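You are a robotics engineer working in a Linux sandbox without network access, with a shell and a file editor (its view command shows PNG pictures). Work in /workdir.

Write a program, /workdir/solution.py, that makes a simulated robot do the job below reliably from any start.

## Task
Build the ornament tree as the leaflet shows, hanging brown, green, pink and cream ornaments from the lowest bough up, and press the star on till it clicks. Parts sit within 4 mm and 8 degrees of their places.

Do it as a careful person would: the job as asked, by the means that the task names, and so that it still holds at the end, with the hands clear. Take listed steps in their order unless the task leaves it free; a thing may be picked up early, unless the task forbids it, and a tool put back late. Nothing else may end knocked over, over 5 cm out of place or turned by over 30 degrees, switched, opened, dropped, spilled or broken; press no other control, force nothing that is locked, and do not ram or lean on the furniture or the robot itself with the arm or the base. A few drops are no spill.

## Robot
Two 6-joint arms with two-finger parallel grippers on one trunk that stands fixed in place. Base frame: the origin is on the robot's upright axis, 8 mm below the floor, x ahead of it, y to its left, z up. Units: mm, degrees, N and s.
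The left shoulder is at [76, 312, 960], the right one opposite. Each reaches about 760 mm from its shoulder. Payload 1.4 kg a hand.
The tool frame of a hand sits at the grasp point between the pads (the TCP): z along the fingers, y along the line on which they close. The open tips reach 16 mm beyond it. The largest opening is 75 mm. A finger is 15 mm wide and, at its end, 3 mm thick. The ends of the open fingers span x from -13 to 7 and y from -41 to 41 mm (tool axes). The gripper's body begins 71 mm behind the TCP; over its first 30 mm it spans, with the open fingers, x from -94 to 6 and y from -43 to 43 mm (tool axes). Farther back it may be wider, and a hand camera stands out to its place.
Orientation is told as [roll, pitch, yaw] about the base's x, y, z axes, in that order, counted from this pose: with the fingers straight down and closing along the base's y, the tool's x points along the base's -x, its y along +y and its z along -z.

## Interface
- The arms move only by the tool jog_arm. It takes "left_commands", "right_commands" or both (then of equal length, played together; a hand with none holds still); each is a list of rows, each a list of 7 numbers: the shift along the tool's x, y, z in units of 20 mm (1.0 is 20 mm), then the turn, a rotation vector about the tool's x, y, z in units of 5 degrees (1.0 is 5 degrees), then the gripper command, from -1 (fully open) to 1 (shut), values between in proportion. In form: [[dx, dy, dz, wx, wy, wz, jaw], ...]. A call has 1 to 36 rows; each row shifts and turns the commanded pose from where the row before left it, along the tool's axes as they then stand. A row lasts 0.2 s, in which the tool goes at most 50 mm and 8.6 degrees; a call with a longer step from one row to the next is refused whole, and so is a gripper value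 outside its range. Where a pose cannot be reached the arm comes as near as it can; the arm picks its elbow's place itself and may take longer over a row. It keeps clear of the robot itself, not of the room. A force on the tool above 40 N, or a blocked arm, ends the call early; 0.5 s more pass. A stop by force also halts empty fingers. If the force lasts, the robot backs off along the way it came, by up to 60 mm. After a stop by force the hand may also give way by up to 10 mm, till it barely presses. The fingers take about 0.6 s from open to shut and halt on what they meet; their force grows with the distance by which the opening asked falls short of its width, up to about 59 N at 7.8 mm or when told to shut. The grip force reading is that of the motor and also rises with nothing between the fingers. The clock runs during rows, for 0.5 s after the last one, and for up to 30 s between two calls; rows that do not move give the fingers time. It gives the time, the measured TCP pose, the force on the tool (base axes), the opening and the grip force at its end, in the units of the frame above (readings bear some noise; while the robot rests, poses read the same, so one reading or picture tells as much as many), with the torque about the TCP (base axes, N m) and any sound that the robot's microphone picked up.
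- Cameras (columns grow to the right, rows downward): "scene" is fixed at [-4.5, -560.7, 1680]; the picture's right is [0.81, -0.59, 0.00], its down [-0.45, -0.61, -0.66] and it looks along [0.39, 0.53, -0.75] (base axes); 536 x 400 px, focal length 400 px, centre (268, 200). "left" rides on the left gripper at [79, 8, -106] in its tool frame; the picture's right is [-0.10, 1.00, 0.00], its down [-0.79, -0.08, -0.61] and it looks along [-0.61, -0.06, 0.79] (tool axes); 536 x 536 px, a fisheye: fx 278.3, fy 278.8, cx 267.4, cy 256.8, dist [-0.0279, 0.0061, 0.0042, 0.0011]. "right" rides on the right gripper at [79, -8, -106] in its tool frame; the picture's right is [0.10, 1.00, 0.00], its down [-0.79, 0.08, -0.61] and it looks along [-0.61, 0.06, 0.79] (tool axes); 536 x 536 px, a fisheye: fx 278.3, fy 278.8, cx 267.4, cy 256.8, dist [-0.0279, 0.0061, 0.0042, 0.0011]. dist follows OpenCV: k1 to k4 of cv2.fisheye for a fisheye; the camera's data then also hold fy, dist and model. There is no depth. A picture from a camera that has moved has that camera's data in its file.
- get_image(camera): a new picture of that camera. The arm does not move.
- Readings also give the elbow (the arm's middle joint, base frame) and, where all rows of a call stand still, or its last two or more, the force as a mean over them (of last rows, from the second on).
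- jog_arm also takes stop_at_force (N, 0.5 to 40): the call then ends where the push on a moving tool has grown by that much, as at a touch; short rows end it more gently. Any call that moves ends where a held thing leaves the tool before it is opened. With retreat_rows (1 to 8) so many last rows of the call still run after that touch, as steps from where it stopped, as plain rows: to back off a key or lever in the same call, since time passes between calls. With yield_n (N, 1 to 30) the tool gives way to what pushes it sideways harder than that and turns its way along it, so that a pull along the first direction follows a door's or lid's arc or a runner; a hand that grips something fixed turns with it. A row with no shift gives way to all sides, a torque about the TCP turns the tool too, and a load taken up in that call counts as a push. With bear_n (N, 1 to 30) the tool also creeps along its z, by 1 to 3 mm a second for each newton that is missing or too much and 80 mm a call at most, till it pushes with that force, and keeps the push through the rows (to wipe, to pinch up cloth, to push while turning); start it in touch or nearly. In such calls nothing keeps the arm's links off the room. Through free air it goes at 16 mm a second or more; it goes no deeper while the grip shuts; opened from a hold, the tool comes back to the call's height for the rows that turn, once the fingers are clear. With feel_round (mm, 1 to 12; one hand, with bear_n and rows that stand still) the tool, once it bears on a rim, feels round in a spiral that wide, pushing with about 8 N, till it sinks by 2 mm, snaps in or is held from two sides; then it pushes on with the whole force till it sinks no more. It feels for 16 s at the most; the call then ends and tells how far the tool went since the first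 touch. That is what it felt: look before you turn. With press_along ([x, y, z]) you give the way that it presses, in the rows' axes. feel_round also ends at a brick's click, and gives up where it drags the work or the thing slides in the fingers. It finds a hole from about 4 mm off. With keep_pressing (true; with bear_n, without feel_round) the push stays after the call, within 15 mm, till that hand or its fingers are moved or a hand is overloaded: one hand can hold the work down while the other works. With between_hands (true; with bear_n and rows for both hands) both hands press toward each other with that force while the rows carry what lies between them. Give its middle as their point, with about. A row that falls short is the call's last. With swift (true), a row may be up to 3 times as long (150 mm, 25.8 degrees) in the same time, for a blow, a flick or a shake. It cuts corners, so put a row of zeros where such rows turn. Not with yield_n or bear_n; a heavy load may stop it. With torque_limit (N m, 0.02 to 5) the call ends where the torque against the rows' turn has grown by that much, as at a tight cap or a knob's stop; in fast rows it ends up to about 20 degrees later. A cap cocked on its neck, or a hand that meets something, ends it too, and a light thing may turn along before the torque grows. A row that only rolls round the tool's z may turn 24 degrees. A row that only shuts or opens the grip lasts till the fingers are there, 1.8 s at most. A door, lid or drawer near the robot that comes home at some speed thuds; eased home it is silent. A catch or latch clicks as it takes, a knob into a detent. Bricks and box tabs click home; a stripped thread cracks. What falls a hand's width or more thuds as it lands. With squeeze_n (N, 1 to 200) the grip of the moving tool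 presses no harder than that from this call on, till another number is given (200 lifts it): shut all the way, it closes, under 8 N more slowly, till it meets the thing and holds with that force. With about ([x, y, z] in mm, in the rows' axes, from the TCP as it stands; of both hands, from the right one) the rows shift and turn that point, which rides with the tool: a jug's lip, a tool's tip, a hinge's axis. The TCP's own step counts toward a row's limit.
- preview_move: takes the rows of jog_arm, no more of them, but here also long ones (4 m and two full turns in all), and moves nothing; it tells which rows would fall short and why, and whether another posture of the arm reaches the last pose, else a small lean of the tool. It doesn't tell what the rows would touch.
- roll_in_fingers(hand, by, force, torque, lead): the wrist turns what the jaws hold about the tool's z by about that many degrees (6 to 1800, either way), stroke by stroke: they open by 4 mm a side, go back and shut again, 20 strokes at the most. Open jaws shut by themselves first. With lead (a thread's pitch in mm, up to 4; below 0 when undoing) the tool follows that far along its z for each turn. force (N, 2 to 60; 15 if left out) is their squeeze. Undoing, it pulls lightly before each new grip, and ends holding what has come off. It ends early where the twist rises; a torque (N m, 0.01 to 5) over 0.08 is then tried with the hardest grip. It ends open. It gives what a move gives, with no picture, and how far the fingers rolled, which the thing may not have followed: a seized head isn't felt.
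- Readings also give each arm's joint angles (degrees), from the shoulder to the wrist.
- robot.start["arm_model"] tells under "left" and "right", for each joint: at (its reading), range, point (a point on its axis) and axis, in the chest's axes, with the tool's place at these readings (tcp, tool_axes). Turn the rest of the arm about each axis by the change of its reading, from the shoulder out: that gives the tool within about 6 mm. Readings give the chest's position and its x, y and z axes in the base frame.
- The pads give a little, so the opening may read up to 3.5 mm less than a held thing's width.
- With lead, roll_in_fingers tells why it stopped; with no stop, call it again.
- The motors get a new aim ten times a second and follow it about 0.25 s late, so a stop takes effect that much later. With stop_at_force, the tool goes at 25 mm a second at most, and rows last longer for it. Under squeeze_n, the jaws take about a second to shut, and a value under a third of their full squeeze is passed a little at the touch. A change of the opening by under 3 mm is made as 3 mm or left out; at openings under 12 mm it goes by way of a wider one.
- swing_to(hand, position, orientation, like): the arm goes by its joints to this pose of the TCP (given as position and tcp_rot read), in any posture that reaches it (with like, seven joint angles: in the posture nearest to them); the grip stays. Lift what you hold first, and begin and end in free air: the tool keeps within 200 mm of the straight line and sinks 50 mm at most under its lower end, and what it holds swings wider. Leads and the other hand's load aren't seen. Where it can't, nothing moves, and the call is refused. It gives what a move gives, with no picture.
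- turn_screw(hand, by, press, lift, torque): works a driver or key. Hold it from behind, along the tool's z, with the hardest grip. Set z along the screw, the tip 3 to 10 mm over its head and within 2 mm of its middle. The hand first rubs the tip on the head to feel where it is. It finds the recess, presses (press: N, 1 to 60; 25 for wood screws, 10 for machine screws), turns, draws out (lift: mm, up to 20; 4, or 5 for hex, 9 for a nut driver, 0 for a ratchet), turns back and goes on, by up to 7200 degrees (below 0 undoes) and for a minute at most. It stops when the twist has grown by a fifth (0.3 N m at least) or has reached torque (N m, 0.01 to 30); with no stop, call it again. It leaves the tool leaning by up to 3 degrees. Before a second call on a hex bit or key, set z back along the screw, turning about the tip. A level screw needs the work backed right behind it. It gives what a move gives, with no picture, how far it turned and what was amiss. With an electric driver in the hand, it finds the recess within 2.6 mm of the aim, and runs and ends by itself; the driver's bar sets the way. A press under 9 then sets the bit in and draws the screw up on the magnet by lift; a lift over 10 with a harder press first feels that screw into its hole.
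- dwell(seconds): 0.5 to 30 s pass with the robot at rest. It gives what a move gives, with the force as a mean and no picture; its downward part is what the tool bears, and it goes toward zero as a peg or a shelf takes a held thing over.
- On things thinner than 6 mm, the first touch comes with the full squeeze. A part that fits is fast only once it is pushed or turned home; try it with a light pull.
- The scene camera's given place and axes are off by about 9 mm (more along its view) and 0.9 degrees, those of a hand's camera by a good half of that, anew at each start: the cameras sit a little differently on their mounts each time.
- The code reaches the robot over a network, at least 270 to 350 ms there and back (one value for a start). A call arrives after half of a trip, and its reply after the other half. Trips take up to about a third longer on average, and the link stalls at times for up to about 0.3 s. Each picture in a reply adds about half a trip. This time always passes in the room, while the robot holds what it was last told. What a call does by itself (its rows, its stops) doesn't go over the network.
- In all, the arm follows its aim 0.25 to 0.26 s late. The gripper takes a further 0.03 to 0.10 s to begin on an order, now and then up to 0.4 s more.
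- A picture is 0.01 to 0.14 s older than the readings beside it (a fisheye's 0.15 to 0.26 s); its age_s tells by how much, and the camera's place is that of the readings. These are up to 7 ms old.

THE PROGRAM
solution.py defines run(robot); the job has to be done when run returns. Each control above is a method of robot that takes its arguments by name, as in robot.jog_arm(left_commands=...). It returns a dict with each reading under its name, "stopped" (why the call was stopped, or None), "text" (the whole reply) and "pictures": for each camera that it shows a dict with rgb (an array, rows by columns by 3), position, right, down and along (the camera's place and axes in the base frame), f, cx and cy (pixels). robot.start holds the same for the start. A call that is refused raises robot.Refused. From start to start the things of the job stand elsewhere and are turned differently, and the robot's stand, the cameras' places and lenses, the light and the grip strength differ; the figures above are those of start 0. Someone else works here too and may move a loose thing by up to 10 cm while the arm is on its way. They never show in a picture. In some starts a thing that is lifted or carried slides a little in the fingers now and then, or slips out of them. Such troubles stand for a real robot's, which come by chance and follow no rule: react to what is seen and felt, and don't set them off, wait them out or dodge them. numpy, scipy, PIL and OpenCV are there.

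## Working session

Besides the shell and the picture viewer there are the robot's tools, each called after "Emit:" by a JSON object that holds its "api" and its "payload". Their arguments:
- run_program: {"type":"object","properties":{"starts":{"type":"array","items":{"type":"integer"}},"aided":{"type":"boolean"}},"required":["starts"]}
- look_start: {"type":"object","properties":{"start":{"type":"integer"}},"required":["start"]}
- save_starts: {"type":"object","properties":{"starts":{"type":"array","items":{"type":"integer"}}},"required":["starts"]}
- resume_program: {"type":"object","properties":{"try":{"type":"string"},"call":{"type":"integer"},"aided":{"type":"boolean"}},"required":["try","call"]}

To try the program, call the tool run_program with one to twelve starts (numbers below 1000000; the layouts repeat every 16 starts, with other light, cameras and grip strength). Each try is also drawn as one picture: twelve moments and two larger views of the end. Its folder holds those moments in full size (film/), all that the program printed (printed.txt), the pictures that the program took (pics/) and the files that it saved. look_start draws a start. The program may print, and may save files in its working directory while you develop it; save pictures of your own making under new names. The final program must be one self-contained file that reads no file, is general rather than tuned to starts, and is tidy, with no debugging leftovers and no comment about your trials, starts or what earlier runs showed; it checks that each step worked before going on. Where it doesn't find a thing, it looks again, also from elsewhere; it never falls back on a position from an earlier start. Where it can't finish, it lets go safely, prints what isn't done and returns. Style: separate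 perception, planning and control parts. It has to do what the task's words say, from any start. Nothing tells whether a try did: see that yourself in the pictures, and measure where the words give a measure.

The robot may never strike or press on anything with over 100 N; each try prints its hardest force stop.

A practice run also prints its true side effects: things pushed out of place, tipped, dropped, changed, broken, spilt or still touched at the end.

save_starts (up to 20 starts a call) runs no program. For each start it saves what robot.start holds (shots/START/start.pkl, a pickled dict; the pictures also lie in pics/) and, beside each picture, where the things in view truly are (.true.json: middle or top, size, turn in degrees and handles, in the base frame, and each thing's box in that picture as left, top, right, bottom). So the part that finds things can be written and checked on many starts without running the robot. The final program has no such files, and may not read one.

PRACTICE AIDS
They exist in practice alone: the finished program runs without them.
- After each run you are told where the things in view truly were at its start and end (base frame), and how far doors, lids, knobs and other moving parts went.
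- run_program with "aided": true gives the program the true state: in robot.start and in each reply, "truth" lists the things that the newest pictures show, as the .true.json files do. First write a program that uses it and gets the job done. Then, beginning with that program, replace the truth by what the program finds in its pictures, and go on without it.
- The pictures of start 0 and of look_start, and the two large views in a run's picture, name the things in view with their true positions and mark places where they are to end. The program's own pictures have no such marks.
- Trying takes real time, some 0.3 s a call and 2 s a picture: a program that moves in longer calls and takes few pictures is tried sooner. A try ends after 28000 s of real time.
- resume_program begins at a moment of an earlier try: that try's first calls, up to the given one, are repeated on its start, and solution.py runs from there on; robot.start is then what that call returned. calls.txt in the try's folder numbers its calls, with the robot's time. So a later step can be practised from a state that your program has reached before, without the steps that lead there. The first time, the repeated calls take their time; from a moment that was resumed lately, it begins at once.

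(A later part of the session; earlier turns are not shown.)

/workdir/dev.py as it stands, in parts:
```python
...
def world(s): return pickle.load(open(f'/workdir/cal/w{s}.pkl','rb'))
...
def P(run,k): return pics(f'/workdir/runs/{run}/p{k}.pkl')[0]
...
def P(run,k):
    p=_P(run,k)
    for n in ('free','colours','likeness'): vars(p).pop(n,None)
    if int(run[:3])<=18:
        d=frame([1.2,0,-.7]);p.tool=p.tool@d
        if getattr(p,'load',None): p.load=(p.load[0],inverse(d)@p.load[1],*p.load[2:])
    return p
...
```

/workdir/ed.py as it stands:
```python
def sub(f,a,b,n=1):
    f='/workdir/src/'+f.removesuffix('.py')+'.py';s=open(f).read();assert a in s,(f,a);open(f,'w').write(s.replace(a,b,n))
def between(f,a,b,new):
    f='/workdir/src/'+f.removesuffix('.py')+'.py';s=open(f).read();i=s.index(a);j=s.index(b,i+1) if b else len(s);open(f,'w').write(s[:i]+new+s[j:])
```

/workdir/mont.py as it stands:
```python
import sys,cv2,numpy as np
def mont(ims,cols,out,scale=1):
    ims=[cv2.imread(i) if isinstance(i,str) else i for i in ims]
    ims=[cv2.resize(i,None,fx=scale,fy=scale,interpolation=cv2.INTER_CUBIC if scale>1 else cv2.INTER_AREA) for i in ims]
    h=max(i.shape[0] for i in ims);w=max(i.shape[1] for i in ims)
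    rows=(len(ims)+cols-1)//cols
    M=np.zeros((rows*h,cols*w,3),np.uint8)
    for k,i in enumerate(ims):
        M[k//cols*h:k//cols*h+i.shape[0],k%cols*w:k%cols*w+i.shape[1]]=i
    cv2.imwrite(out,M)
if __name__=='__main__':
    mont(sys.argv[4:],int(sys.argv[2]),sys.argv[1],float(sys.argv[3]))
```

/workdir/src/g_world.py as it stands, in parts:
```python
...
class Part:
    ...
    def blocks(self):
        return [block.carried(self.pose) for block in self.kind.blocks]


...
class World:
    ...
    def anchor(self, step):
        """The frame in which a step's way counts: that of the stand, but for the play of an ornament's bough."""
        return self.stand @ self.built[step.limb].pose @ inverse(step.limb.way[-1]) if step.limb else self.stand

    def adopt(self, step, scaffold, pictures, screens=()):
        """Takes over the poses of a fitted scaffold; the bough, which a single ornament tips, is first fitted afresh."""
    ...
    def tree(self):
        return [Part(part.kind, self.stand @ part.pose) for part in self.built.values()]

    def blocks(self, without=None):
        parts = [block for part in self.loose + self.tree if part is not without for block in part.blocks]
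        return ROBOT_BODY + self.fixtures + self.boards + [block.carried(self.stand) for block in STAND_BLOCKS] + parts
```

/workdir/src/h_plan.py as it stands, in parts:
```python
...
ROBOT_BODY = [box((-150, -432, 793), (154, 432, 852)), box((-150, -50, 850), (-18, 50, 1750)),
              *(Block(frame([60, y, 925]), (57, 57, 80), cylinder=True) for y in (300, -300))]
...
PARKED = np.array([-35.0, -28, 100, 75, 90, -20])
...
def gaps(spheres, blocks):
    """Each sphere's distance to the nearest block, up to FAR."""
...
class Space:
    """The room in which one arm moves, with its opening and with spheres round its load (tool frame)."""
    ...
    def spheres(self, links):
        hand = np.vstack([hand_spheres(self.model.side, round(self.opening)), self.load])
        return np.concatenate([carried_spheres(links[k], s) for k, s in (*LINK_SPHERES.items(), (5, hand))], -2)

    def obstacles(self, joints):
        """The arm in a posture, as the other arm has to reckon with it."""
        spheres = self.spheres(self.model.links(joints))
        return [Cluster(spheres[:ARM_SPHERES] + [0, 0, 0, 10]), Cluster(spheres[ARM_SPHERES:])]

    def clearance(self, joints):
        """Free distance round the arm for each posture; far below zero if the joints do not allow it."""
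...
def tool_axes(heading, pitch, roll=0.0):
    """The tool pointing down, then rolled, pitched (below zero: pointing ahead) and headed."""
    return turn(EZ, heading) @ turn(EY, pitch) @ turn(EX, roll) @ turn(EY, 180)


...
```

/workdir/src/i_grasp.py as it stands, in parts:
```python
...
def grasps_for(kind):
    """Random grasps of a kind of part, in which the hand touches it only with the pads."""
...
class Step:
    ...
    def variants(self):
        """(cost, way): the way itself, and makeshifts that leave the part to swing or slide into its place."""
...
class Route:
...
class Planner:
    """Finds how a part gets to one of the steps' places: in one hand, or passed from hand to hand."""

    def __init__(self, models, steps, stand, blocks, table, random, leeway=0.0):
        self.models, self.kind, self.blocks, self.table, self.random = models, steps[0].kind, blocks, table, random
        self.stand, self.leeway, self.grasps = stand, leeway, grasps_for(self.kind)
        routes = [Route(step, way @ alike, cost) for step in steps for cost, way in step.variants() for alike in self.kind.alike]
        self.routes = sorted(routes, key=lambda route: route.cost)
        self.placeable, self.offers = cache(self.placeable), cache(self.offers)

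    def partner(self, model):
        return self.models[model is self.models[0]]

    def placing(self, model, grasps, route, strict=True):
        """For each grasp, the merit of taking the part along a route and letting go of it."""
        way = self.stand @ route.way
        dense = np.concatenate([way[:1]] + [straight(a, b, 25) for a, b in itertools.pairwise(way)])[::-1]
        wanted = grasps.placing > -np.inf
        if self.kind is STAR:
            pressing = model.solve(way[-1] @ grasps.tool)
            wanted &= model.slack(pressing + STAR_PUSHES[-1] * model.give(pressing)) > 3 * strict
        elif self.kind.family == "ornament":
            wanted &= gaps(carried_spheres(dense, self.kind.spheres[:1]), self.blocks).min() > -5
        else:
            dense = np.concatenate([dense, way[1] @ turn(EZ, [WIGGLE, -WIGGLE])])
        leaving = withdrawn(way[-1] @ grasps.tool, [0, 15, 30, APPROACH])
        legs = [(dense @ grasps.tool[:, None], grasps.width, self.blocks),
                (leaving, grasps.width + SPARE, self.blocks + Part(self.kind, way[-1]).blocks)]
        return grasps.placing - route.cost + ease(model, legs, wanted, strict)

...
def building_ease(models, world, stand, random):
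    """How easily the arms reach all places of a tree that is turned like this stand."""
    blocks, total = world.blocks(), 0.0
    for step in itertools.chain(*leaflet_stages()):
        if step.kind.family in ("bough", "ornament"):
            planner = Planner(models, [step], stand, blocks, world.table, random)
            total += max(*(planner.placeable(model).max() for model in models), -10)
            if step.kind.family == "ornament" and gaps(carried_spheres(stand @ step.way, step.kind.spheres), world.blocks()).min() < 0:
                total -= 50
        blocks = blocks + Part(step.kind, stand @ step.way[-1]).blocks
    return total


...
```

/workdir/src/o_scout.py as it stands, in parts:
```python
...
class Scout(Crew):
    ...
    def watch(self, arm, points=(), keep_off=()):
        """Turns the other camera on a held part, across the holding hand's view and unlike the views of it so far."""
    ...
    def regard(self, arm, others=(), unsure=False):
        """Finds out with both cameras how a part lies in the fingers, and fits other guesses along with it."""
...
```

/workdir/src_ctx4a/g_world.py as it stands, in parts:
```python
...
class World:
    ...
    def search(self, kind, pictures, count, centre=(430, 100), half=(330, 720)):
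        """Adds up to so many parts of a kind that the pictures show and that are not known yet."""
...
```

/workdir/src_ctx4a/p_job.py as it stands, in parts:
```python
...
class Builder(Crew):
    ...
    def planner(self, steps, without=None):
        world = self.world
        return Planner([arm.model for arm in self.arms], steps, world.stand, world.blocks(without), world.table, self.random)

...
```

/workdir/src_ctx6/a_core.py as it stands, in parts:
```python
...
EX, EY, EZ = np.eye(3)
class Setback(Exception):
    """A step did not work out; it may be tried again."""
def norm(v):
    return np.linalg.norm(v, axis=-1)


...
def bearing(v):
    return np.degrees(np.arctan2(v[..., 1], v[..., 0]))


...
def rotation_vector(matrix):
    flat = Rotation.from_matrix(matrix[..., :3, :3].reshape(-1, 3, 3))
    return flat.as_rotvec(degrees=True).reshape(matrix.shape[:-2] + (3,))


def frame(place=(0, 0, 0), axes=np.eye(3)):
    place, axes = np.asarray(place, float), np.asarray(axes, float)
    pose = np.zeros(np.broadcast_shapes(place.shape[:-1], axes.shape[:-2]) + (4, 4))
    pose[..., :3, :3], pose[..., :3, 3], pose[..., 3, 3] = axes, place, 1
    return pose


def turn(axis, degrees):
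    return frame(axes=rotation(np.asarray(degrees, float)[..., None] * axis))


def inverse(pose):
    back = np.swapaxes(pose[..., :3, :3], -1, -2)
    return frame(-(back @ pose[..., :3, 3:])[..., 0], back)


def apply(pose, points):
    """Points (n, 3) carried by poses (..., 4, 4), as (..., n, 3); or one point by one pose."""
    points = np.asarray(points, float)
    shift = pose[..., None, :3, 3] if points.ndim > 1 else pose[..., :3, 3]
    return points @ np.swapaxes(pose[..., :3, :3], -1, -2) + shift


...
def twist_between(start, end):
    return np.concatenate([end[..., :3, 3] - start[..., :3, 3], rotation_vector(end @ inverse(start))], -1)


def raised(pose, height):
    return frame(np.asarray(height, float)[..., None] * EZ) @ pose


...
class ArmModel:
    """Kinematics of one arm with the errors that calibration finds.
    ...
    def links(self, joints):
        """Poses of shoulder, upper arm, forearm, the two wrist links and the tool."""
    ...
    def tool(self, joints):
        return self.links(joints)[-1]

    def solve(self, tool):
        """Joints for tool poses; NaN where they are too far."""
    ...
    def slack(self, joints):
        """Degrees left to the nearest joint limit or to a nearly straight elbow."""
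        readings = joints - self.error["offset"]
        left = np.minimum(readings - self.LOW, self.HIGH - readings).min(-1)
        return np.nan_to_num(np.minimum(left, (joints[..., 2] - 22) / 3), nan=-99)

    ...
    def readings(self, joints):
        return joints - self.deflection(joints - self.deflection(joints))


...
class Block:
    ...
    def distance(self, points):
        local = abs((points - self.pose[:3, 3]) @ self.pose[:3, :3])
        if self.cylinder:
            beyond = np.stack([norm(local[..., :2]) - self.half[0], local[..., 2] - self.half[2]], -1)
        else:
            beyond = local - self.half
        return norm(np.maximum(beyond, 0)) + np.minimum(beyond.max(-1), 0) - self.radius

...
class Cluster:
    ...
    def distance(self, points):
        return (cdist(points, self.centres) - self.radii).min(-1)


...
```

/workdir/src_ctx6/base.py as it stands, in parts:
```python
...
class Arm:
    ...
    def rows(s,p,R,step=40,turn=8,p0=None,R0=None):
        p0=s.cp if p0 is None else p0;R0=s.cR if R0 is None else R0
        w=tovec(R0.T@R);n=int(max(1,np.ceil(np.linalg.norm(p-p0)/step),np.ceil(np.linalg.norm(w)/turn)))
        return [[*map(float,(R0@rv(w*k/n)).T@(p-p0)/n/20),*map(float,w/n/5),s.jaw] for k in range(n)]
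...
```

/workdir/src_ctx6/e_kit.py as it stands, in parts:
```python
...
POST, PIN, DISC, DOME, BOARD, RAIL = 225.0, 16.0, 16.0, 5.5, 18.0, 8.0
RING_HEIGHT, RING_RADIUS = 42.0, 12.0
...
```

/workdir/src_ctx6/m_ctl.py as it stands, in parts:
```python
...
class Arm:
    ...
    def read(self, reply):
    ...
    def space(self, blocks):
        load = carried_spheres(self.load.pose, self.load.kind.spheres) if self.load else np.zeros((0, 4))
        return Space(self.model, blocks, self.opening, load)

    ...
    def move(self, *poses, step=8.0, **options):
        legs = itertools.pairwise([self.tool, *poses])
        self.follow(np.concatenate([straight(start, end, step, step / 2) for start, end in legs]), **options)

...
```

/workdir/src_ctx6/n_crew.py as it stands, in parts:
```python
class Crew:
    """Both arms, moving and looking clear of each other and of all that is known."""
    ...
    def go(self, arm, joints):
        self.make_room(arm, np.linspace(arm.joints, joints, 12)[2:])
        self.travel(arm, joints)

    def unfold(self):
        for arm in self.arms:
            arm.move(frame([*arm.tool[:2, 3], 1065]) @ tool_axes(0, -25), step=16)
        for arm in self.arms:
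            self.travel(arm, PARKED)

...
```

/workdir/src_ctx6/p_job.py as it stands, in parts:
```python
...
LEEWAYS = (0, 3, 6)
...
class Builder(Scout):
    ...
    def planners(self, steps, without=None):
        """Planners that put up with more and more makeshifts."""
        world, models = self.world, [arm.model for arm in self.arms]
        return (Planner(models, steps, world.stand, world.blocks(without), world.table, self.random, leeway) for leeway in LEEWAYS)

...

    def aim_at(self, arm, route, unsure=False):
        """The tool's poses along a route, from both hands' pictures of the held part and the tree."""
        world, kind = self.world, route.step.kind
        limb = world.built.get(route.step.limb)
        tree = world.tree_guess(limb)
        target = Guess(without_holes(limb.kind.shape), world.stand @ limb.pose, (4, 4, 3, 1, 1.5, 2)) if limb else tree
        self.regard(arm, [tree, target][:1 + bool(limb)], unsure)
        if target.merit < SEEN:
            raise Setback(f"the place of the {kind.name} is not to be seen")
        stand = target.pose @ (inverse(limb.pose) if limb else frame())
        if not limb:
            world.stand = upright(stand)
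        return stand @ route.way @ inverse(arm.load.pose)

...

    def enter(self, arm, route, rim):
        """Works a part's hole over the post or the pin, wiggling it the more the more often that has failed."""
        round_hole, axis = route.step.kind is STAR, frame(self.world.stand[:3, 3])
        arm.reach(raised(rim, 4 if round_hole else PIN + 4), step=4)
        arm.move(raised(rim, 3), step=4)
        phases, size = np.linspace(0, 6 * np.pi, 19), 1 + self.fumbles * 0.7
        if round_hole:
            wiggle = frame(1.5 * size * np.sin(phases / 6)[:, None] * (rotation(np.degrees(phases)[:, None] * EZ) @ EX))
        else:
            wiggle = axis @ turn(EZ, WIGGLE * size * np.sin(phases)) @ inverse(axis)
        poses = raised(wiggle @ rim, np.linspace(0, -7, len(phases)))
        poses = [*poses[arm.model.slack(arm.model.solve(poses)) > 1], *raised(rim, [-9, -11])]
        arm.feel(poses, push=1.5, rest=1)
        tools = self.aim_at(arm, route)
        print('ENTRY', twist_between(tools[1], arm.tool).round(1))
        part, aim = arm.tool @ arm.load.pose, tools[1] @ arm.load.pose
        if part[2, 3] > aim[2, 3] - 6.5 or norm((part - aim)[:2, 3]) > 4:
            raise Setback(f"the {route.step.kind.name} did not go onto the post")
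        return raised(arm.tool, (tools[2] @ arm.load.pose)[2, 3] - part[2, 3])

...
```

```bash
cd /workdir && cat > /tmp/e.py <<'EOF'
from ed import *
sub('i_grasp','''    """Finds how a part gets to one of the steps' places: in one hand, or passed from hand to hand."""

    def __init__(self, models, steps, stand, blocks, table, random, leeway=0.0):
        self.models, self.kind, self.blocks, self.table, self.random = models, steps[0].kind, blocks, table, random
        self.stand, self.leeway, self.grasps = stand, leeway, grasps_for(self.kind)
        routes = [Route(step, way @ alike, cost) for step in steps for cost, way in step.variants() for alike in self.kind.alike]
        self.routes = sorted(routes, key=lambda route: route.cost)
''','''    """Finds how a part gets to one of its places: in one hand, or passed from hand to hand.

    The anchors tell, for each step that may be taken, the frame in which its way counts.
    """

    def __init__(self, models, anchors, blocks, table, random, leeway=0.0):
        self.models, self.anchors, self.blocks, self.table, self.random = models, anchors, blocks, table, random
        routes = [Route(step, way @ alike, cost) for step in anchors for cost, way in step.variants() for alike in step.kind.alike]
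        self.routes, self.kind, self.leeway = sorted(routes, key=lambda route: route.cost), routes[0].step.kind, leeway
        self.grasps = grasps_for(self.kind)
''')
sub('i_grasp','way = self.stand @ route.way','way = self.anchors[route.step] @ route.way')
sub('i_grasp','Planner(models, [step], stand, blocks,','Planner(models, {step: stand}, blocks,')
sub('p_job','''        return (Planner(models, steps, world.stand, world.blocks(without), world.table, self.random, leeway) for leeway in LEEWAYS)''','''        anchors = {step: world.anchor(step) for step in steps}
        return (Planner(models, anchors, world.blocks(without), world.table, self.random, leeway) for leeway in LEEWAYS)''')
between('p_job','    def aim_at(self','    def enter(self','''    def tools_along(self, arm, route):
        return self.world.anchor(route.step) @ route.way @ inverse(arm.load.pose)

    def aim_at(self, arm, route, unsure=False):
        """The tool's poses along a route, from both hands' pictures of the held part and the tree."""
        scaffold = self.world.scaffold(route.step)
        self.world.adopt(route.step, scaffold, *self.regard(arm, scaffold, unsure))
        return self.tools_along(arm, route)

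    def line_up(self, arm, planner, route):
        """Brings the held part to the start of a route and gives the tool's poses along it; None if its grasp won't do."""
        step, tools = route.step, self.tools_along(arm, route)
        self.go(arm, arm.model.solve(tools[0]))
        goal = apply(self.world.anchor(step), apply(route.way[1], (RING_HEIGHT + 8) * EZ) if step.limb else (PIN + 4) * EZ)
        self.watch(arm, [goal] * 4, arm.space([]).obstacles(arm.model.solve(raised(tools[1], -10))))
        for tolerance in np.array([0, 1, 1.3, 1.6, 2]) * (2 if step.limb else 1):
            tools = self.aim_at(arm, route, unsure=not tolerance)
            miss = twist_between(arm.tool, tools[0])
            print('HOVER', miss.round(1))
            if norm(miss / [2, 2, 4, 3, 3, 3]) < tolerance:
                return tools
            if norm(miss) > 20 or planner.placing(arm.model, arm.hold, route, strict=False)[0] == -np.inf:
                return None
            arm.move(tools[0], rest=1)
        raise Setback(f"the {step.kind.name} does not line up with its place")

''')
EOF
PYTHONPATH=. python3 /tmp/e.py; grep -n "Planner(" *.py src/*.py | cut -c1-150; cat mk.sh src/dog.py; sed -n '/^class ArmModel/,$p' src/a_core.py
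```

```text
solution.py:1762:            planner = Planner(models, [step], stand, blocks, world.table, random)
solution.py:2132:        return (Planner(models, steps, world.stand, world.blocks(without), world.table, self.random, leeway) for leeway in LEEWAYS)
t11.py:7:    Pl=Planner(M,leaflet_stages()[-1],W.stand,W.blocks(p),W.table,rng);w=Pl.grasps.width
t15.py:9:    Pl=Planner(M,S[-1],W.stand,W.blocks(p),W.table,rng);w=Pl.grasps.width
t16.py:9:    Pl=Planner(M,S[-1],W.stand,W.blocks(p),W.table,rng);G=Pl.grasps;L,R=M
t2.py:14:                P=Planner(M,stage,W.stand,W.blocks(p),W.table,rng,lee);o=P.pick(p,W.bed(p))
src/i_grasp.py:304:            planner = Planner(models, {step: stand}, blocks, world.table, random)
src/p_job.py:20:        return (Planner(models, anchors, world.blocks(without), world.table, self.random, leeway) for leeway in LEEWAYS)
#!/bin/bash
# usage: mk.sh SECONDS file... ; builds a practice solution.py with a hard real-time watchdog
T=$1; shift
( sed "s/WATCHDOG_S/$T/" src/dog.py; cat "$@" ) > solution.py && python3 -m py_compile solution.py && date
import faulthandler as _fh, sys as _sys
_fh.dump_traceback_later(WATCHDOG_S, exit=True, file=open('watchdog.txt','w'))
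_sys.stdout=open('log.txt','w',buffering=1)
class ArmModel:
    """Kinematics of one arm with the errors that calibration finds.

    "Readings" are the motors' angles; "joints" are the links' true angles.
    """

    LOW = np.array([-148.0, -88, 2, -88, 2, -118])
    HIGH = np.array([173.0, 118, 175, 88, 178, 118])
    TOOL = frame([166.3, 0, -44], [[0, 0, 1], [0, 1, 0], [-1, 0, 0]])
    DEGREES_PER_NM = np.array([0.14, 0.14, 0.14, 2.9, 3.4, 3.4])
    # Name: (usual value, spread) of each group of errors.
    ERRORS = {
        "offset": ([0] * 6, [1.5, 1, 1, 2, 1.5, 2.5]),
        "sag": ([0.04, 0.04, 0.25, 0.25], [0.02, 0.02, 0.08, 0.08]),
        "play": ([0.11, 0.11], [0.04, 0.04]),
        "base": ([0] * 3, [7, 7, 7]),
        "lean": ([0] * 2, [0.1, 0.1]),
        "length": ([0] * 3, [0.7, 0.7, 0.4]),
        "mount": ([0] * 6, [5, 3, 6, 0.6, 0.6, 0.6]),
        "lens": ([0] * 3, [0.2, 0.2, 0.2]),
    }
    USUAL = np.concatenate([usual for usual, _ in ERRORS.values()])
    SPREAD = np.concatenate([spread for _, spread in ERRORS.values()])

    def __init__(self, hand, errors=USUAL):
        self.side = 1 if hand == "left" else -1
        self.set_errors(errors)

    def set_errors(self, errors):
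        self.errors = np.array(errors, float)
        ends = np.cumsum([len(usual) for usual, _ in self.ERRORS.values()])
        self.error = dict(zip(self.ERRORS, np.split(self.errors, ends[:-1])))
        self.base = frame([60, 300 * self.side, 960] + self.error["base"], rotation([*self.error["lean"], 0]))
        self.upper, self.fore, self.wrist = [264, 245, 74.1] + self.error["length"]

    def links(self, joints):
        """Poses of shoulder, upper arm, forearm, the two wrist links and the tool."""
        q = np.moveaxis(np.asarray(joints, float), -1, 0)
        shoulder = self.base @ turn(EZ, -self.side * q[0])
        upper = shoulder @ frame([20, 0, 0]) @ turn(EY, q[1])
        fore = upper @ frame([0, 0, self.upper]) @ turn(EY, q[2] - 90)
        wrist = fore @ frame([self.fore, 0, 60]) @ turn(EY, q[3])
        swivel = wrist @ frame([self.wrist, 0, 0]) @ turn(EZ, self.side * (q[4] - 90))
        return shoulder, upper, fore, wrist, swivel, swivel @ turn(EX, -self.side * q[5]) @ self.TOOL

    def tool(self, joints):
        return self.links(joints)[-1]

    def solve(self, tool):
        """Joints for tool poses; NaN where they are too far."""
        swivel = inverse(self.base) @ tool @ inverse(self.TOOL)
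        heading = bearing(swivel[..., :3, 3])
        m = turn(EZ, -heading) @ swivel
        pitch = np.arctan2(-m[..., 2, 0], m[..., 0, 0])
        yaw = np.arcsin(np.clip(m[..., 1, 0], -1, 1))
        roll = np.arctan2(-m[..., 1, 2], m[..., 1, 1])
        out = m[..., 0, 3] - 20 - self.wrist * np.cos(pitch)
        up = m[..., 2, 3] + self.wrist * np.sin(pitch)
        a, b = self.upper, np.hypot(self.fore, 60)
        cosine = (out ** 2 + up ** 2 - a * a - b * b) / (2 * a * b)
        bend = np.arccos(np.where(abs(cosine) <= 1, cosine, np.nan))
        lift = np.arctan2(out, up) - np.arctan2(b * np.sin(bend), a + b * np.cos(bend))
        lift, elbow, pitch, yaw, roll = np.degrees([lift, bend + np.arctan2(60, self.fore), pitch, yaw, roll])
        return np.stack([-self.side * heading, lift, elbow, pitch - lift - elbow + 90,
                         90 + self.side * yaw, -self.side * roll], -1)

    def slack(self, joints):
        """Degrees left to the nearest joint limit or to a nearly straight elbow."""
        readings = joints - self.error["offset"]
        left = np.minimum(readings - self.LOW, self.HIGH - readings).min(-1)
        return np.nan_to_num(np.minimum(left, (joints[..., 2] - 22) / 3), nan=-99)

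    def deflection(self, joints):
        """Joints less readings: offsets, and sag and play under the links' weights."""
        links = self.links(joints)
        weights = [(14.4, [0, 0, 132]), (9.8, [122, 0, 30]), (4.6, [37, 0, 0]), (3.9, [20, 0, 0]), (7.4, [-44, 0, -95])]
        torque = np.zeros(np.shape(joints))
        for k, axis in enumerate([EY, EY, EY, self.side * EZ], 1):
            lever = sum(weight * (apply(link, centre) - links[k][..., :3, 3])
                        for link, (weight, centre) in zip(links[k:], weights[k - 1:]))
            torque[..., k] = dot(np.cross(lever, -EZ), links[k][..., :3, :3] @ axis) / 1000
        return (self.error["offset"] + torque * [0, *self.error["sag"], 0]
                + np.tanh(torque / 0.05) * [0, 0, 0, *self.error["play"], 0])

    def give(self, joints):
        """How far the command has to lead each soft joint for the tool to press down with one newton."""
        sink = self.tool(joints)[..., None, 2, 3] - self.tool(joints[..., None, :] + np.degrees(1e-3) * np.eye(6))[..., 2, 3]
        return sink * self.DEGREES_PER_NM

    def joints(self, readings):
        return readings + self.deflection(readings)

    def readings(self, joints):
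        return joints - self.deflection(joints - self.deflection(joints))


@dataclass
class Block:
    """An obstacle: a box, or a cylinder about z, grown by a radius."""

    pose: np.ndarray
    half: tuple = (0, 0, 0)
    radius: float = 0.0
    cylinder: bool = False

    def distance(self, points):
        local = abs((points - self.pose[:3, 3]) @ self.pose[:3, :3])
        if self.cylinder:
            beyond = np.stack([norm(local[..., :2]) - self.half[0], local[..., 2] - self.half[2]], -1)
        else:
            beyond = local - self.half
        return norm(np.maximum(beyond, 0)) + np.minimum(beyond.max(-1), 0) - self.radius

    def carried(self, pose):
        return Block(pose @ self.pose, self.half, self.radius, self.cylinder)


class Cluster:
    """An obstacle made of spheres (x, y, z, radius)."""

    def __init__(self, spheres):
        self.centres, self.radii = spheres[:, :3], spheres[:, 3]
        self.half, self.radius = np.ptp(self.centres, axis=0) / 2, self.radii.max()
        self.pose = frame(self.centres.min(0) + self.half)

    def distance(self, points):
        return (cdist(points, self.centres) - self.radii).min(-1)


def box(low, high):
    return Block(frame(np.add(low, high) / 2), np.subtract(high, low) / 2)
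```

```bash
cd /workdir && cat > src/y2.py <<'EOF'
import pickle,time
def run(robot):
    crew=Crew(robot);crew.unfold();L,R=crew.arms;rng=np.random.default_rng(1);out=[];t0=time.time()
    def sample(lo,hi,n=4000):
        places=rng.uniform(lo,hi,(n,3));pitch,roll,spin=rng.uniform([-135,-85,-115],[20,85,115],(n,3)).T
        q=R.model.solve(frame(places)@tool_axes(bearing(places-R.model.base[:3,3])+rng.normal(0,15,n),pitch,roll)@turn(EZ,spin));return q[R.model.slack(q)>3]
    def probe(tag,blocks,Q,count):
        S=Space(R.model,blocks,R.opening);c=S.clearance(Q);bad=Q[(c<-3)&(c>-25)];good=Q[c>44];n=0
        for b in bad[:count*6]:
            if n>=count or time.time()-t0>900: break
            g=good[np.argmin(norm(good-b))];way=np.linspace(R.joints,g,9)[1:]
            if S.clearance(np.linspace(R.joints,g,30)).min()<44: continue
            q=np.vstack([way,np.linspace(g,b,29)[1:]]);last=R.aim;rows=[]
            for pose in R.nominal.tool(q):
                s=inverse(last)@pose;last=pose;rows.append(np.r_[s[:3,3]/20,rotation_vector(s)/5,R.jaw].tolist())
            try: r=robot.preview_move(right_commands=rows)
            except robot.Refused as e: print('refused',e);continue
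            out.append((tag,L.readings,L.opening,R.opening,q,r['text']));n+=1
            if n<3: print(r['text'])
    probe('body',ROBOT_BODY+L.obstacles,sample([120,-560,750],[380,260,1100],12000),260)
    for k,(p,a) in enumerate([([380,30,1130],(-45,-70,0)),([400,-40,1150],(-50,-100,50)),([330,60,1110],(-45,-30,-30))]):
        crew.go(L,L.model.solve(frame(p)@tool_axes(*a)@turn(EZ,[0,60,-70][k])))
        probe('arm',ROBOT_BODY+L.obstacles,sample([230,-150,1000],[520,260,1350],8000),90)
    pickle.dump(out,open('probe.pkl','wb'))
EOF
./mk.sh 1500 src/[a-n]_*.py src/y2.py
```

```text
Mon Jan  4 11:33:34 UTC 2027
```

Emit:
{"api": "run_program", "payload": {"starts": [0]}}

```text
start 0: the program ran to its end; ended at 218 s after 537 calls; force stops 0; side effects: none; picture: runs/019_start0/film.png
truly, at the start (base frame, mm): ornament tree stand middle [405.0, 221.0, 876.0], turned -66.0 degrees; turned trunk middle [399.0, -121.0, 798.0], turned 27.0 degrees; longest fir bough middle [478.0, 545.0, 781.0], turned -82.0 degrees; little brown paper ball middle [272.0, 59.0, 765.0], turned 88.0 degrees; little brown paper ball middle [353.0, -33.0, 804.0], turned 11.0 degrees; trunk bead middle [485.0, -151.0, 783.0], turned -78.0 degrees; long fir bough middle [416.0, 535.0, 781.0], turned -82.0 degrees; little green paper ball middle [647.0, -240.0, 765.0], turned -161.0 degrees; little green paper ball middle [323.0, -208.0, 759.0], turned 110.0 degrees; trunk bead middle [548.0, -137.0, 783.0], turned -78.0 degrees; short fir bough middle [354.0, 526.0, 781.0], turned -82.0 degrees; little pink paper drop middle [519.0, 35.0, 804.0], turned -78.0 degrees; little pink paper drop middle [535.0, -43.0, 804.0], turned -78.0 degrees; trunk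 bead middle [612.0, -124.0, 783.0], turned -78.0 degrees; shortest fir bough middle [283.0, 571.0, 781.0], turned -82.0 degrees; little cream paper drop middle [591.0, 51.0, 804.0], turned -78.0 degrees
truly, at the end (base frame, mm): ornament tree stand middle [405.0, 221.0, 876.0], turned -66.0 degrees; turned trunk middle [399.0, -121.0, 798.0], turned 27.0 degrees; longest fir bough middle [478.0, 545.0, 781.0], turned -82.0 degrees; little brown paper ball middle [272.0, 59.0, 765.0], turned 88.0 degrees; little brown paper ball middle [353.0, -33.0, 804.0], turned 11.0 degrees; trunk bead middle [485.0, -151.0, 783.0], turned -78.0 degrees; long fir bough middle [416.0, 535.0, 781.0], turned -82.0 degrees; little green paper ball middle [647.0, -240.0, 765.0], turned -161.0 degrees; little green paper ball middle [323.0, -208.0, 759.0], turned 110.0 degrees; trunk bead middle [548.0, -137.0, 783.0], turned -78.0 degrees; short fir bough middle [354.0, 526.0, 781.0], turned -82.0 degrees; little pink paper drop middle [519.0, 35.0, 804.0], turned -78.0 degrees; little pink paper drop middle [535.0, -43.0, 804.0], turned -78.0 degrees; trunk bead middle [612.0, -124.0, 783.0], turned -78.0 degrees; shortest fir bough middle [283.0, 571.0, 781.0], turned -82.0 degrees; little cream paper drop middle [591.0, 51.0, 804.0], turned -78.0 degrees
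```

```bash
cd /workdir && head -c 900 runs/019_start0/log.txt; cat > t36.py <<'EOF'
exec(open('dev.py').read())
D=pickle.load(open('runs/019_start0/probe.pkl','rb'));R,L=ArmModel('right'),ArmModel('left')
import collections
C=collections.Counter();rows=[]
for tag,ql,ol,o,q,text in D:
    m=re.search(r"row (\d+): ([^;)]*)",text);why=m.group(2) if m else 'ok';C[tag,why]+=1
    k=int(m.group(1))-1 if m else 36
    rows.append((tag,why,k,ql,q))
print(C)
for w in set(r[1] for r in rows):
    if 'meet' not in w: continue
    res=[]
    for tag,why,k,ql,q in rows:
        if why!=w: continue
        B=ROBOT_BODY if 'body' in w else Space(L,[],75).obstacles(ql)
        s=Space(R,[],75).spheres(R.links(q[k]));g=np.min([b.distance(s[:,:3]) for b in B],0)-s[:,3];res.append([k,g.min(),g.argmin(),*s[g.argmin(),:3]])
    res=np.array(res);print(w,np.percentile(res[:,1],[0,10,50,75,90,97,100]).round());print(res[np.argsort(-res[:,1])[:12]].round())
EOF
python3 t36.py
```

```text
right hand would fall short: row 30, 31, 32, 33, 34, 35, 36 (row 30: the arm would meet the robot's body; short by 3.0 mm and 0.0 degrees; no clear posture reaches the last pose from here; it does with the tool turned by [-13.0, 7.0, 1.0] degrees about the base axes)
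right hand would fall short: row 32, 33, 34, 35, 36 (row 32: the arm would meet the robot's body; short by 4.0 mm and 0.0 degrees; no clear posture reaches the last pose from here)
every row is in reach
right hand would fall short: row 34, 35, 36 (row 34: the arm would meet the other arm; short by 6.0 mm and 1.0 degrees; no clear posture reaches the last pose from here; it does with the tool turned by [5.0, 0.0, 14.0] degrees about the base axes)
right hand would fall short: row 32, 33, 34, 35, 36 (row 32: the arm would meet the other arm; short by 4.0 mm and 0.0 degrees; no clear posture reaches the last pose from here)
eveCounter({('body', "the arm would meet the robot's body"): 215, ('arm', 'ok'): 149, ('arm', 'the arm would meet the other arm'): 121, ('body', 'ok'): 38, ('body', 'the arm would meet the other arm'): 7})
the arm would meet the robot's body [-20.  -8.   1.   7.   9.  11.  13.]
[[  20.   13.   72.  177.  185.  860.]
 [  24.   13.   70.  170. -260.  869.]
 [  25.   12.   72.  173. -121.  866.]
 [  28.   12.   72.  176.   80.  862.]
 [  29.   11.   64.  170.   50.  867.]
 [  25.   11.   72.  175.   22.  860.]
 [  30.   11.   80.  127. -256.  956.]
 [  22.   11.   80.  175. -342.  859.]
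 [  22.   11.   81.  175. -340.  858.]
 [  27.   10.   72.  176.   93.  800.]
 [  25.   10.   64.  171.  147.  865.]
 [  29.   10.   72.  167.   79.  869.]]
the arm would meet the other arm [-41. -27. -12.  -3.   1.   4.  70.]
[[  33.   70.    9.   99.  149. 1058.]
 [  24.   11.    7.   78.  221. 1056.]
 [  30.    9.   73.   55.  234. 1065.]
 [  29.    5.    5.  321. -180. 1128.]
 [  14.    4.  104.  370.   -8. 1235.]
 [  25.    2.   70.  423.  -17. 1182.]
 [  33.    2.    4.  373.  -49. 1133.]
 [  29.    2.    4.  259. -120. 1283.]
 [  29.    2.  102.  421.    2. 1222.]
 [  30.    2.    6.  392.  -15. 1185.]
 [  30.    1.    5.  349. -140. 1224.]
 [  27.    1.    4.  347. -174. 1125.]]
```

```bash
cd /workdir && grep -B14 "would meet" runs/018_start19/log.txt | cut -c1-150; grep -B7 -A3 "would meet" runs/018_start22/log.txt | cut -c1-150; grep -n "" runs/018_start19/calls.txt | sed -n '/ 39[0-9]\.\| 40[0-3]\./p' | head -20
```

```text
  327 r n19  [ 423.4  -18.8 1076.3] lead [ 0.6  0.3  0.8 -0.1  0.  -0.3] F [0. 2. 1.] w 74.9 
  330 r n10  [ 414.6   32.5 1084.7] lead [ 0.2 -0.2  0.4 -0.3 -0.3  0.1] F [4. 3. 4.] w 74.9 
  335 r n17  [ 222.6 -433.5 1099.5] lead [-0.2  0.5  0.9 -0.3  0.2  0.2] F [ 1. -0.  2.] w 74.9 
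  368 r n13  [ 187.8 -530.   801. ] lead [-0.6 -0.3  0.  -0.3  0.3  0. ] F [-0.  0.  2.] w 74.9 
  377 r n36  [  22.5 -557.8  782.3] lead [ 0.7  0.8  0.4  0.2 -0.3 -0.4] F [1. 0. 1.] w 74.9 
  379 r n5  [  54.  -544.3  737. ] lead [ 1.1 -0.4  0.5 -0.1 -0.2 -0.1] F [-0. -2. -2.] w 74.9 
shot 4 examine 0.09 walnut0.05 hole0.29
   rivals [0.05 0.06 0.06 0.14 0.15 0.14] [-30.   -8.    5.1  58.9 -40.9  78.8]
  388 r n36  [ 253.7 -150.7  820.1] lead [0.2 1.8 0.1 0.1 0.1 0.2] F [2. 1. 0.] w 74.9 
  390 r n3  [ 242.7 -152.9  808.3] lead [ 0.3  1.3  0.1  0.1 -0.2  0.4] F [ 3. -0. -1.] w 74.9 
  395 r n18  [251.8 -93.7 785.5] lead [ 1.   1.  -0.3 -0.2 -0.3  0.4] F [ 1. -1.  0.] w 74.9 
shot 5 examine 0.10 walnut0.10
   rivals [0.1  0.1  0.1  0.06 0.06 0.06] [-1.2 -2.5  3.8  1.5 31.1  0. ]
  400 l n17  [280.5 168.4 802.6] lead [-1.   1.1 -2.1 -0.3 -0.1  0. ] F [-1.  0.  0.] w 75.0 
!!402 r n33  [251.7 -74.6 826.3] lead [0. 0. 0. 0. 0. 0.] F [-2. -4.  1.] w 74.9 right hand out of reach, approached as far as the arm can: row 3 (row
  1252 l n18  [311.9 -70.5 954.5] lead [ 1.   1.7 -0.   0.4 -0.2  0.5] F [ 1. -1.  1.] w 58.2 
   rivals [0.44 0.67 0.55 0.45] [ -2.2  -2.4  -2.9   2.6   7.8 -13. ]
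shot 47 hand_over 0.73 brown0.79 wire0.61 wood0.57
   inhand [ 4.   0.3 -2.   9.7 -4.5 12. ] discord [ 0.8 -2.1  0.4]
PASS -6.5 [3. 2. 3.] [-0.12  0.82 -0.56] [-0.71 -0.46 -0.53]
  1276 r n16  [533.5 123.4 976.3] lead [ 1.9 -3.  -1.9  0.1 -0.2 -0.3] F [4. 1. 0.] w 38.7 
  1277 l n1  [312.  -70.5 954.5] lead [ 0.9  1.7 -0.   0.4 -0.2  0.5] F [ 0. -1.  2.] w 58.2 
!!1278 l n35  [332.4 -52.8 996. ] lead [0. 0. 0. 0. 0. 0.] F [-0. -1.  1.] w 58.2 left hand out of reach, approached as far as the arm can: row 3 (row
Giving up: the left arm was held up on its way.
  1284 r n21  [612.4 -88.7 812.6] lead [ 1.6 -4.2 -2.2 -0.4 -0.2 -0. ] F [-4. -2. -1.] w 38.7 
  1286 r n10 {'stop_at_force': 12} [618.2 -93.8 767.2] lead [ 2.5 -4.1 -1.  -0.2 -0.3  0.2] F [-4. -2.  0.] w 38.7 
140:140 390.2 s get_image
141:141 394.9 s jog_arm
142:142 395.3 s get_image
143:143 400.3 s jog_arm
144:144 400.6 s get_image
145:145 402.3 s jog_arm
```

```bash
cd /workdir && cat > t37.py <<'EOF'
exec(open('dev.py').read())
def lastpics(run):
    n=max(int(f[1:-4]) for f in os.listdir('runs/'+run) if re.fullmatch(r'p\d+\.pkl',f));return [P(run,k) for k in range(n,n-6,-1)]
for run,h in(('018_start19','right'),('018_start22','left')):
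    p=next(p for p in lastpics(run) if p.hand==h);m=ArmModel(h,p.errors);q=m.solve(p.tool);print(p.n,p.tool[:3,3],q)
    Q=np.linspace(q,PARKED,60)[:12];S=Space(m,ROBOT_BODY,75)
    s=S.spheres(m.links(Q));g=gaps(s,ROBOT_BODY);print(np.c_[m.tool(Q)[:,:3,3],S.clearance(Q),g.min(1),g.argmin(1)].round())
    print(s[0,:10].round())
EOF
python3 t37.py
```

```text
169 [ 241.73 -394.08  808.89] [-31.15  18.76 127.75  48.71  73.22 -54.66]
[[ 242. -394.  809.   45.   45.    0.]
 [ 244. -396.  813.   45.   45.    0.]
 [ 246. -399.  817.   45.   45.    0.]
 [ 248. -401.  822.   45.   45.    0.]
 [ 250. -403.  826.   45.   45.    0.]
 [ 252. -405.  830.   45.   45.    0.]
 [ 254. -408.  835.   45.   45.    0.]
 [ 256. -410.  839.   45.   45.    0.]
 [ 258. -412.  844.   45.   45.    0.]
 [ 259. -414.  849.   45.   45.    0.]
 [ 261. -416.  853.   45.   45.    0.]
 [ 262. -417.  858.   45.   45.    0.]]
[[ 125. -341. 1119.   40.]
 [ 151. -356. 1208.   58.]
 [ 202. -387. 1200.   55.]
 [ 241. -411. 1158.   40.]
 [ 265. -425. 1117.   40.]
 [ 289. -439. 1075.   40.]
 [ 310. -452. 1037.   46.]
 [ 340. -470.  997.   36.]
 [ 336. -468.  952.   35.]
 [ 358. -481.  946.   35.]]
163 [311.45 -69.08 953.66] [ 66.8    8.67 133.76 -33.47 120.41  -8.54]
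[[311. -69. 954.  45.  45.   0.]
 [321. -61. 956.  45.  45.   0.]
 [331. -54. 958.  45.  45.   0.]
 [341. -45. 961.  45.  45.   0.]
 [350. -36. 963.  45.  45.   0.]
 [359. -27. 966.  45.  45.   0.]
 [367. -18. 968.  45.  45.   0.]
 [375.  -8. 971.  45.  45.   0.]
 [383.   2. 973.  45.  45.   0.]
 [390.  12. 976.  45.  45.   0.]
 [397.  22. 978.  45.  45.   0.]
 [403.  33. 981.  45.  45.   0.]]
[[  70.  263. 1127.   40.]
 [  74.  250. 1220.   58.]
 [  98.  194. 1216.   55.]
 [ 117.  150. 1178.   40.]
 [ 130.  122. 1138.   40.]
 [ 142.   94. 1099.   40.]
 [ 153.   69. 1063.   46.]
 [ 170.   29. 1096.   36.]
 [ 187.  -11. 1088.   35.]
 [ 191.  -19. 1113.   35.]]
```

```bash
cd /workdir && cat > t37.py <<'EOF'
exec(open('dev.py').read())
run,h='018_start19','right'
p=next(p for p in (P(run,k) for k in range(30,90)) if norm(p.tool[:3,3]-[251.8,-93.7,785.5])<4);m=ArmModel(h,p.errors);q=m.solve(p.tool);print(p.n,p.tool[:3,3],q,m.error['offset'],m.error['base'])
N=ArmModel(h);print(N.tool(m.readings(q))[:3,3])
Q=np.linspace(q,PARKED,60)[:9];S=Space(m,ROBOT_BODY,75)
s=S.spheres(m.links(Q));g=gaps(s,ROBOT_BODY);print(np.c_[m.tool(Q)[:,:3,3],S.clearance(Q),g.min(1),g.argmin(1),Space(N,ROBOT_BODY,75).clearance(m.readings(Q))].round())
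p=P('018_start22',163);m=ArmModel('left',p.errors);print(m.error['offset'],m.error['base'],ArmModel('left').tool(m.readings(m.solve(p.tool)))[:3,3]-p.tool[:3,3])
p=P('018_start22',162);m=ArmModel('right',p.errors);print(p.hand,m.error['offset'],m.error['base'],ArmModel('right').tool(m.readings(m.solve(p.tool)))[:3,3]-p.tool[:3,3])
EOF
python3 t37.py
```

```text
56 [251.74 -94.78 786.48] [ 56.99  36.88 107.52  49.9   97.44 -34.64] [-0.99 -0.37  0.06  2.22 -0.89  2.19] [ 1.82 -1.73 -1.81]
[254.96 -83.6  785.32]
[[ 252.  -95.  786.   35.   35.   72.   32.]
 [ 258.  -98.  792.   44.   44.   72.   41.]
 [ 265. -101.  798.   45.   45.    0.   45.]
 [ 271. -105.  804.   45.   45.    0.   45.]
 [ 277. -109.  810.   45.   45.    0.   45.]
 [ 283. -113.  816.   45.   45.    0.   45.]
 [ 289. -117.  822.   45.   45.    0.   45.]
 [ 294. -122.  828.   45.   45.    0.   45.]
 [ 300. -127.  833.   45.   45.    0.   45.]]
[ 0.25 -0.36  0.29 -3.47 -0.87 -0.69] [-6.65  4.91 -1.36] [ 8.14  1.49 -6.46]
right [-1.11  0.07  0.19  0.65 -2.66  3.08] [ 6.25 -3.49 -2.38] [1.73 7.52 2.  ]
```

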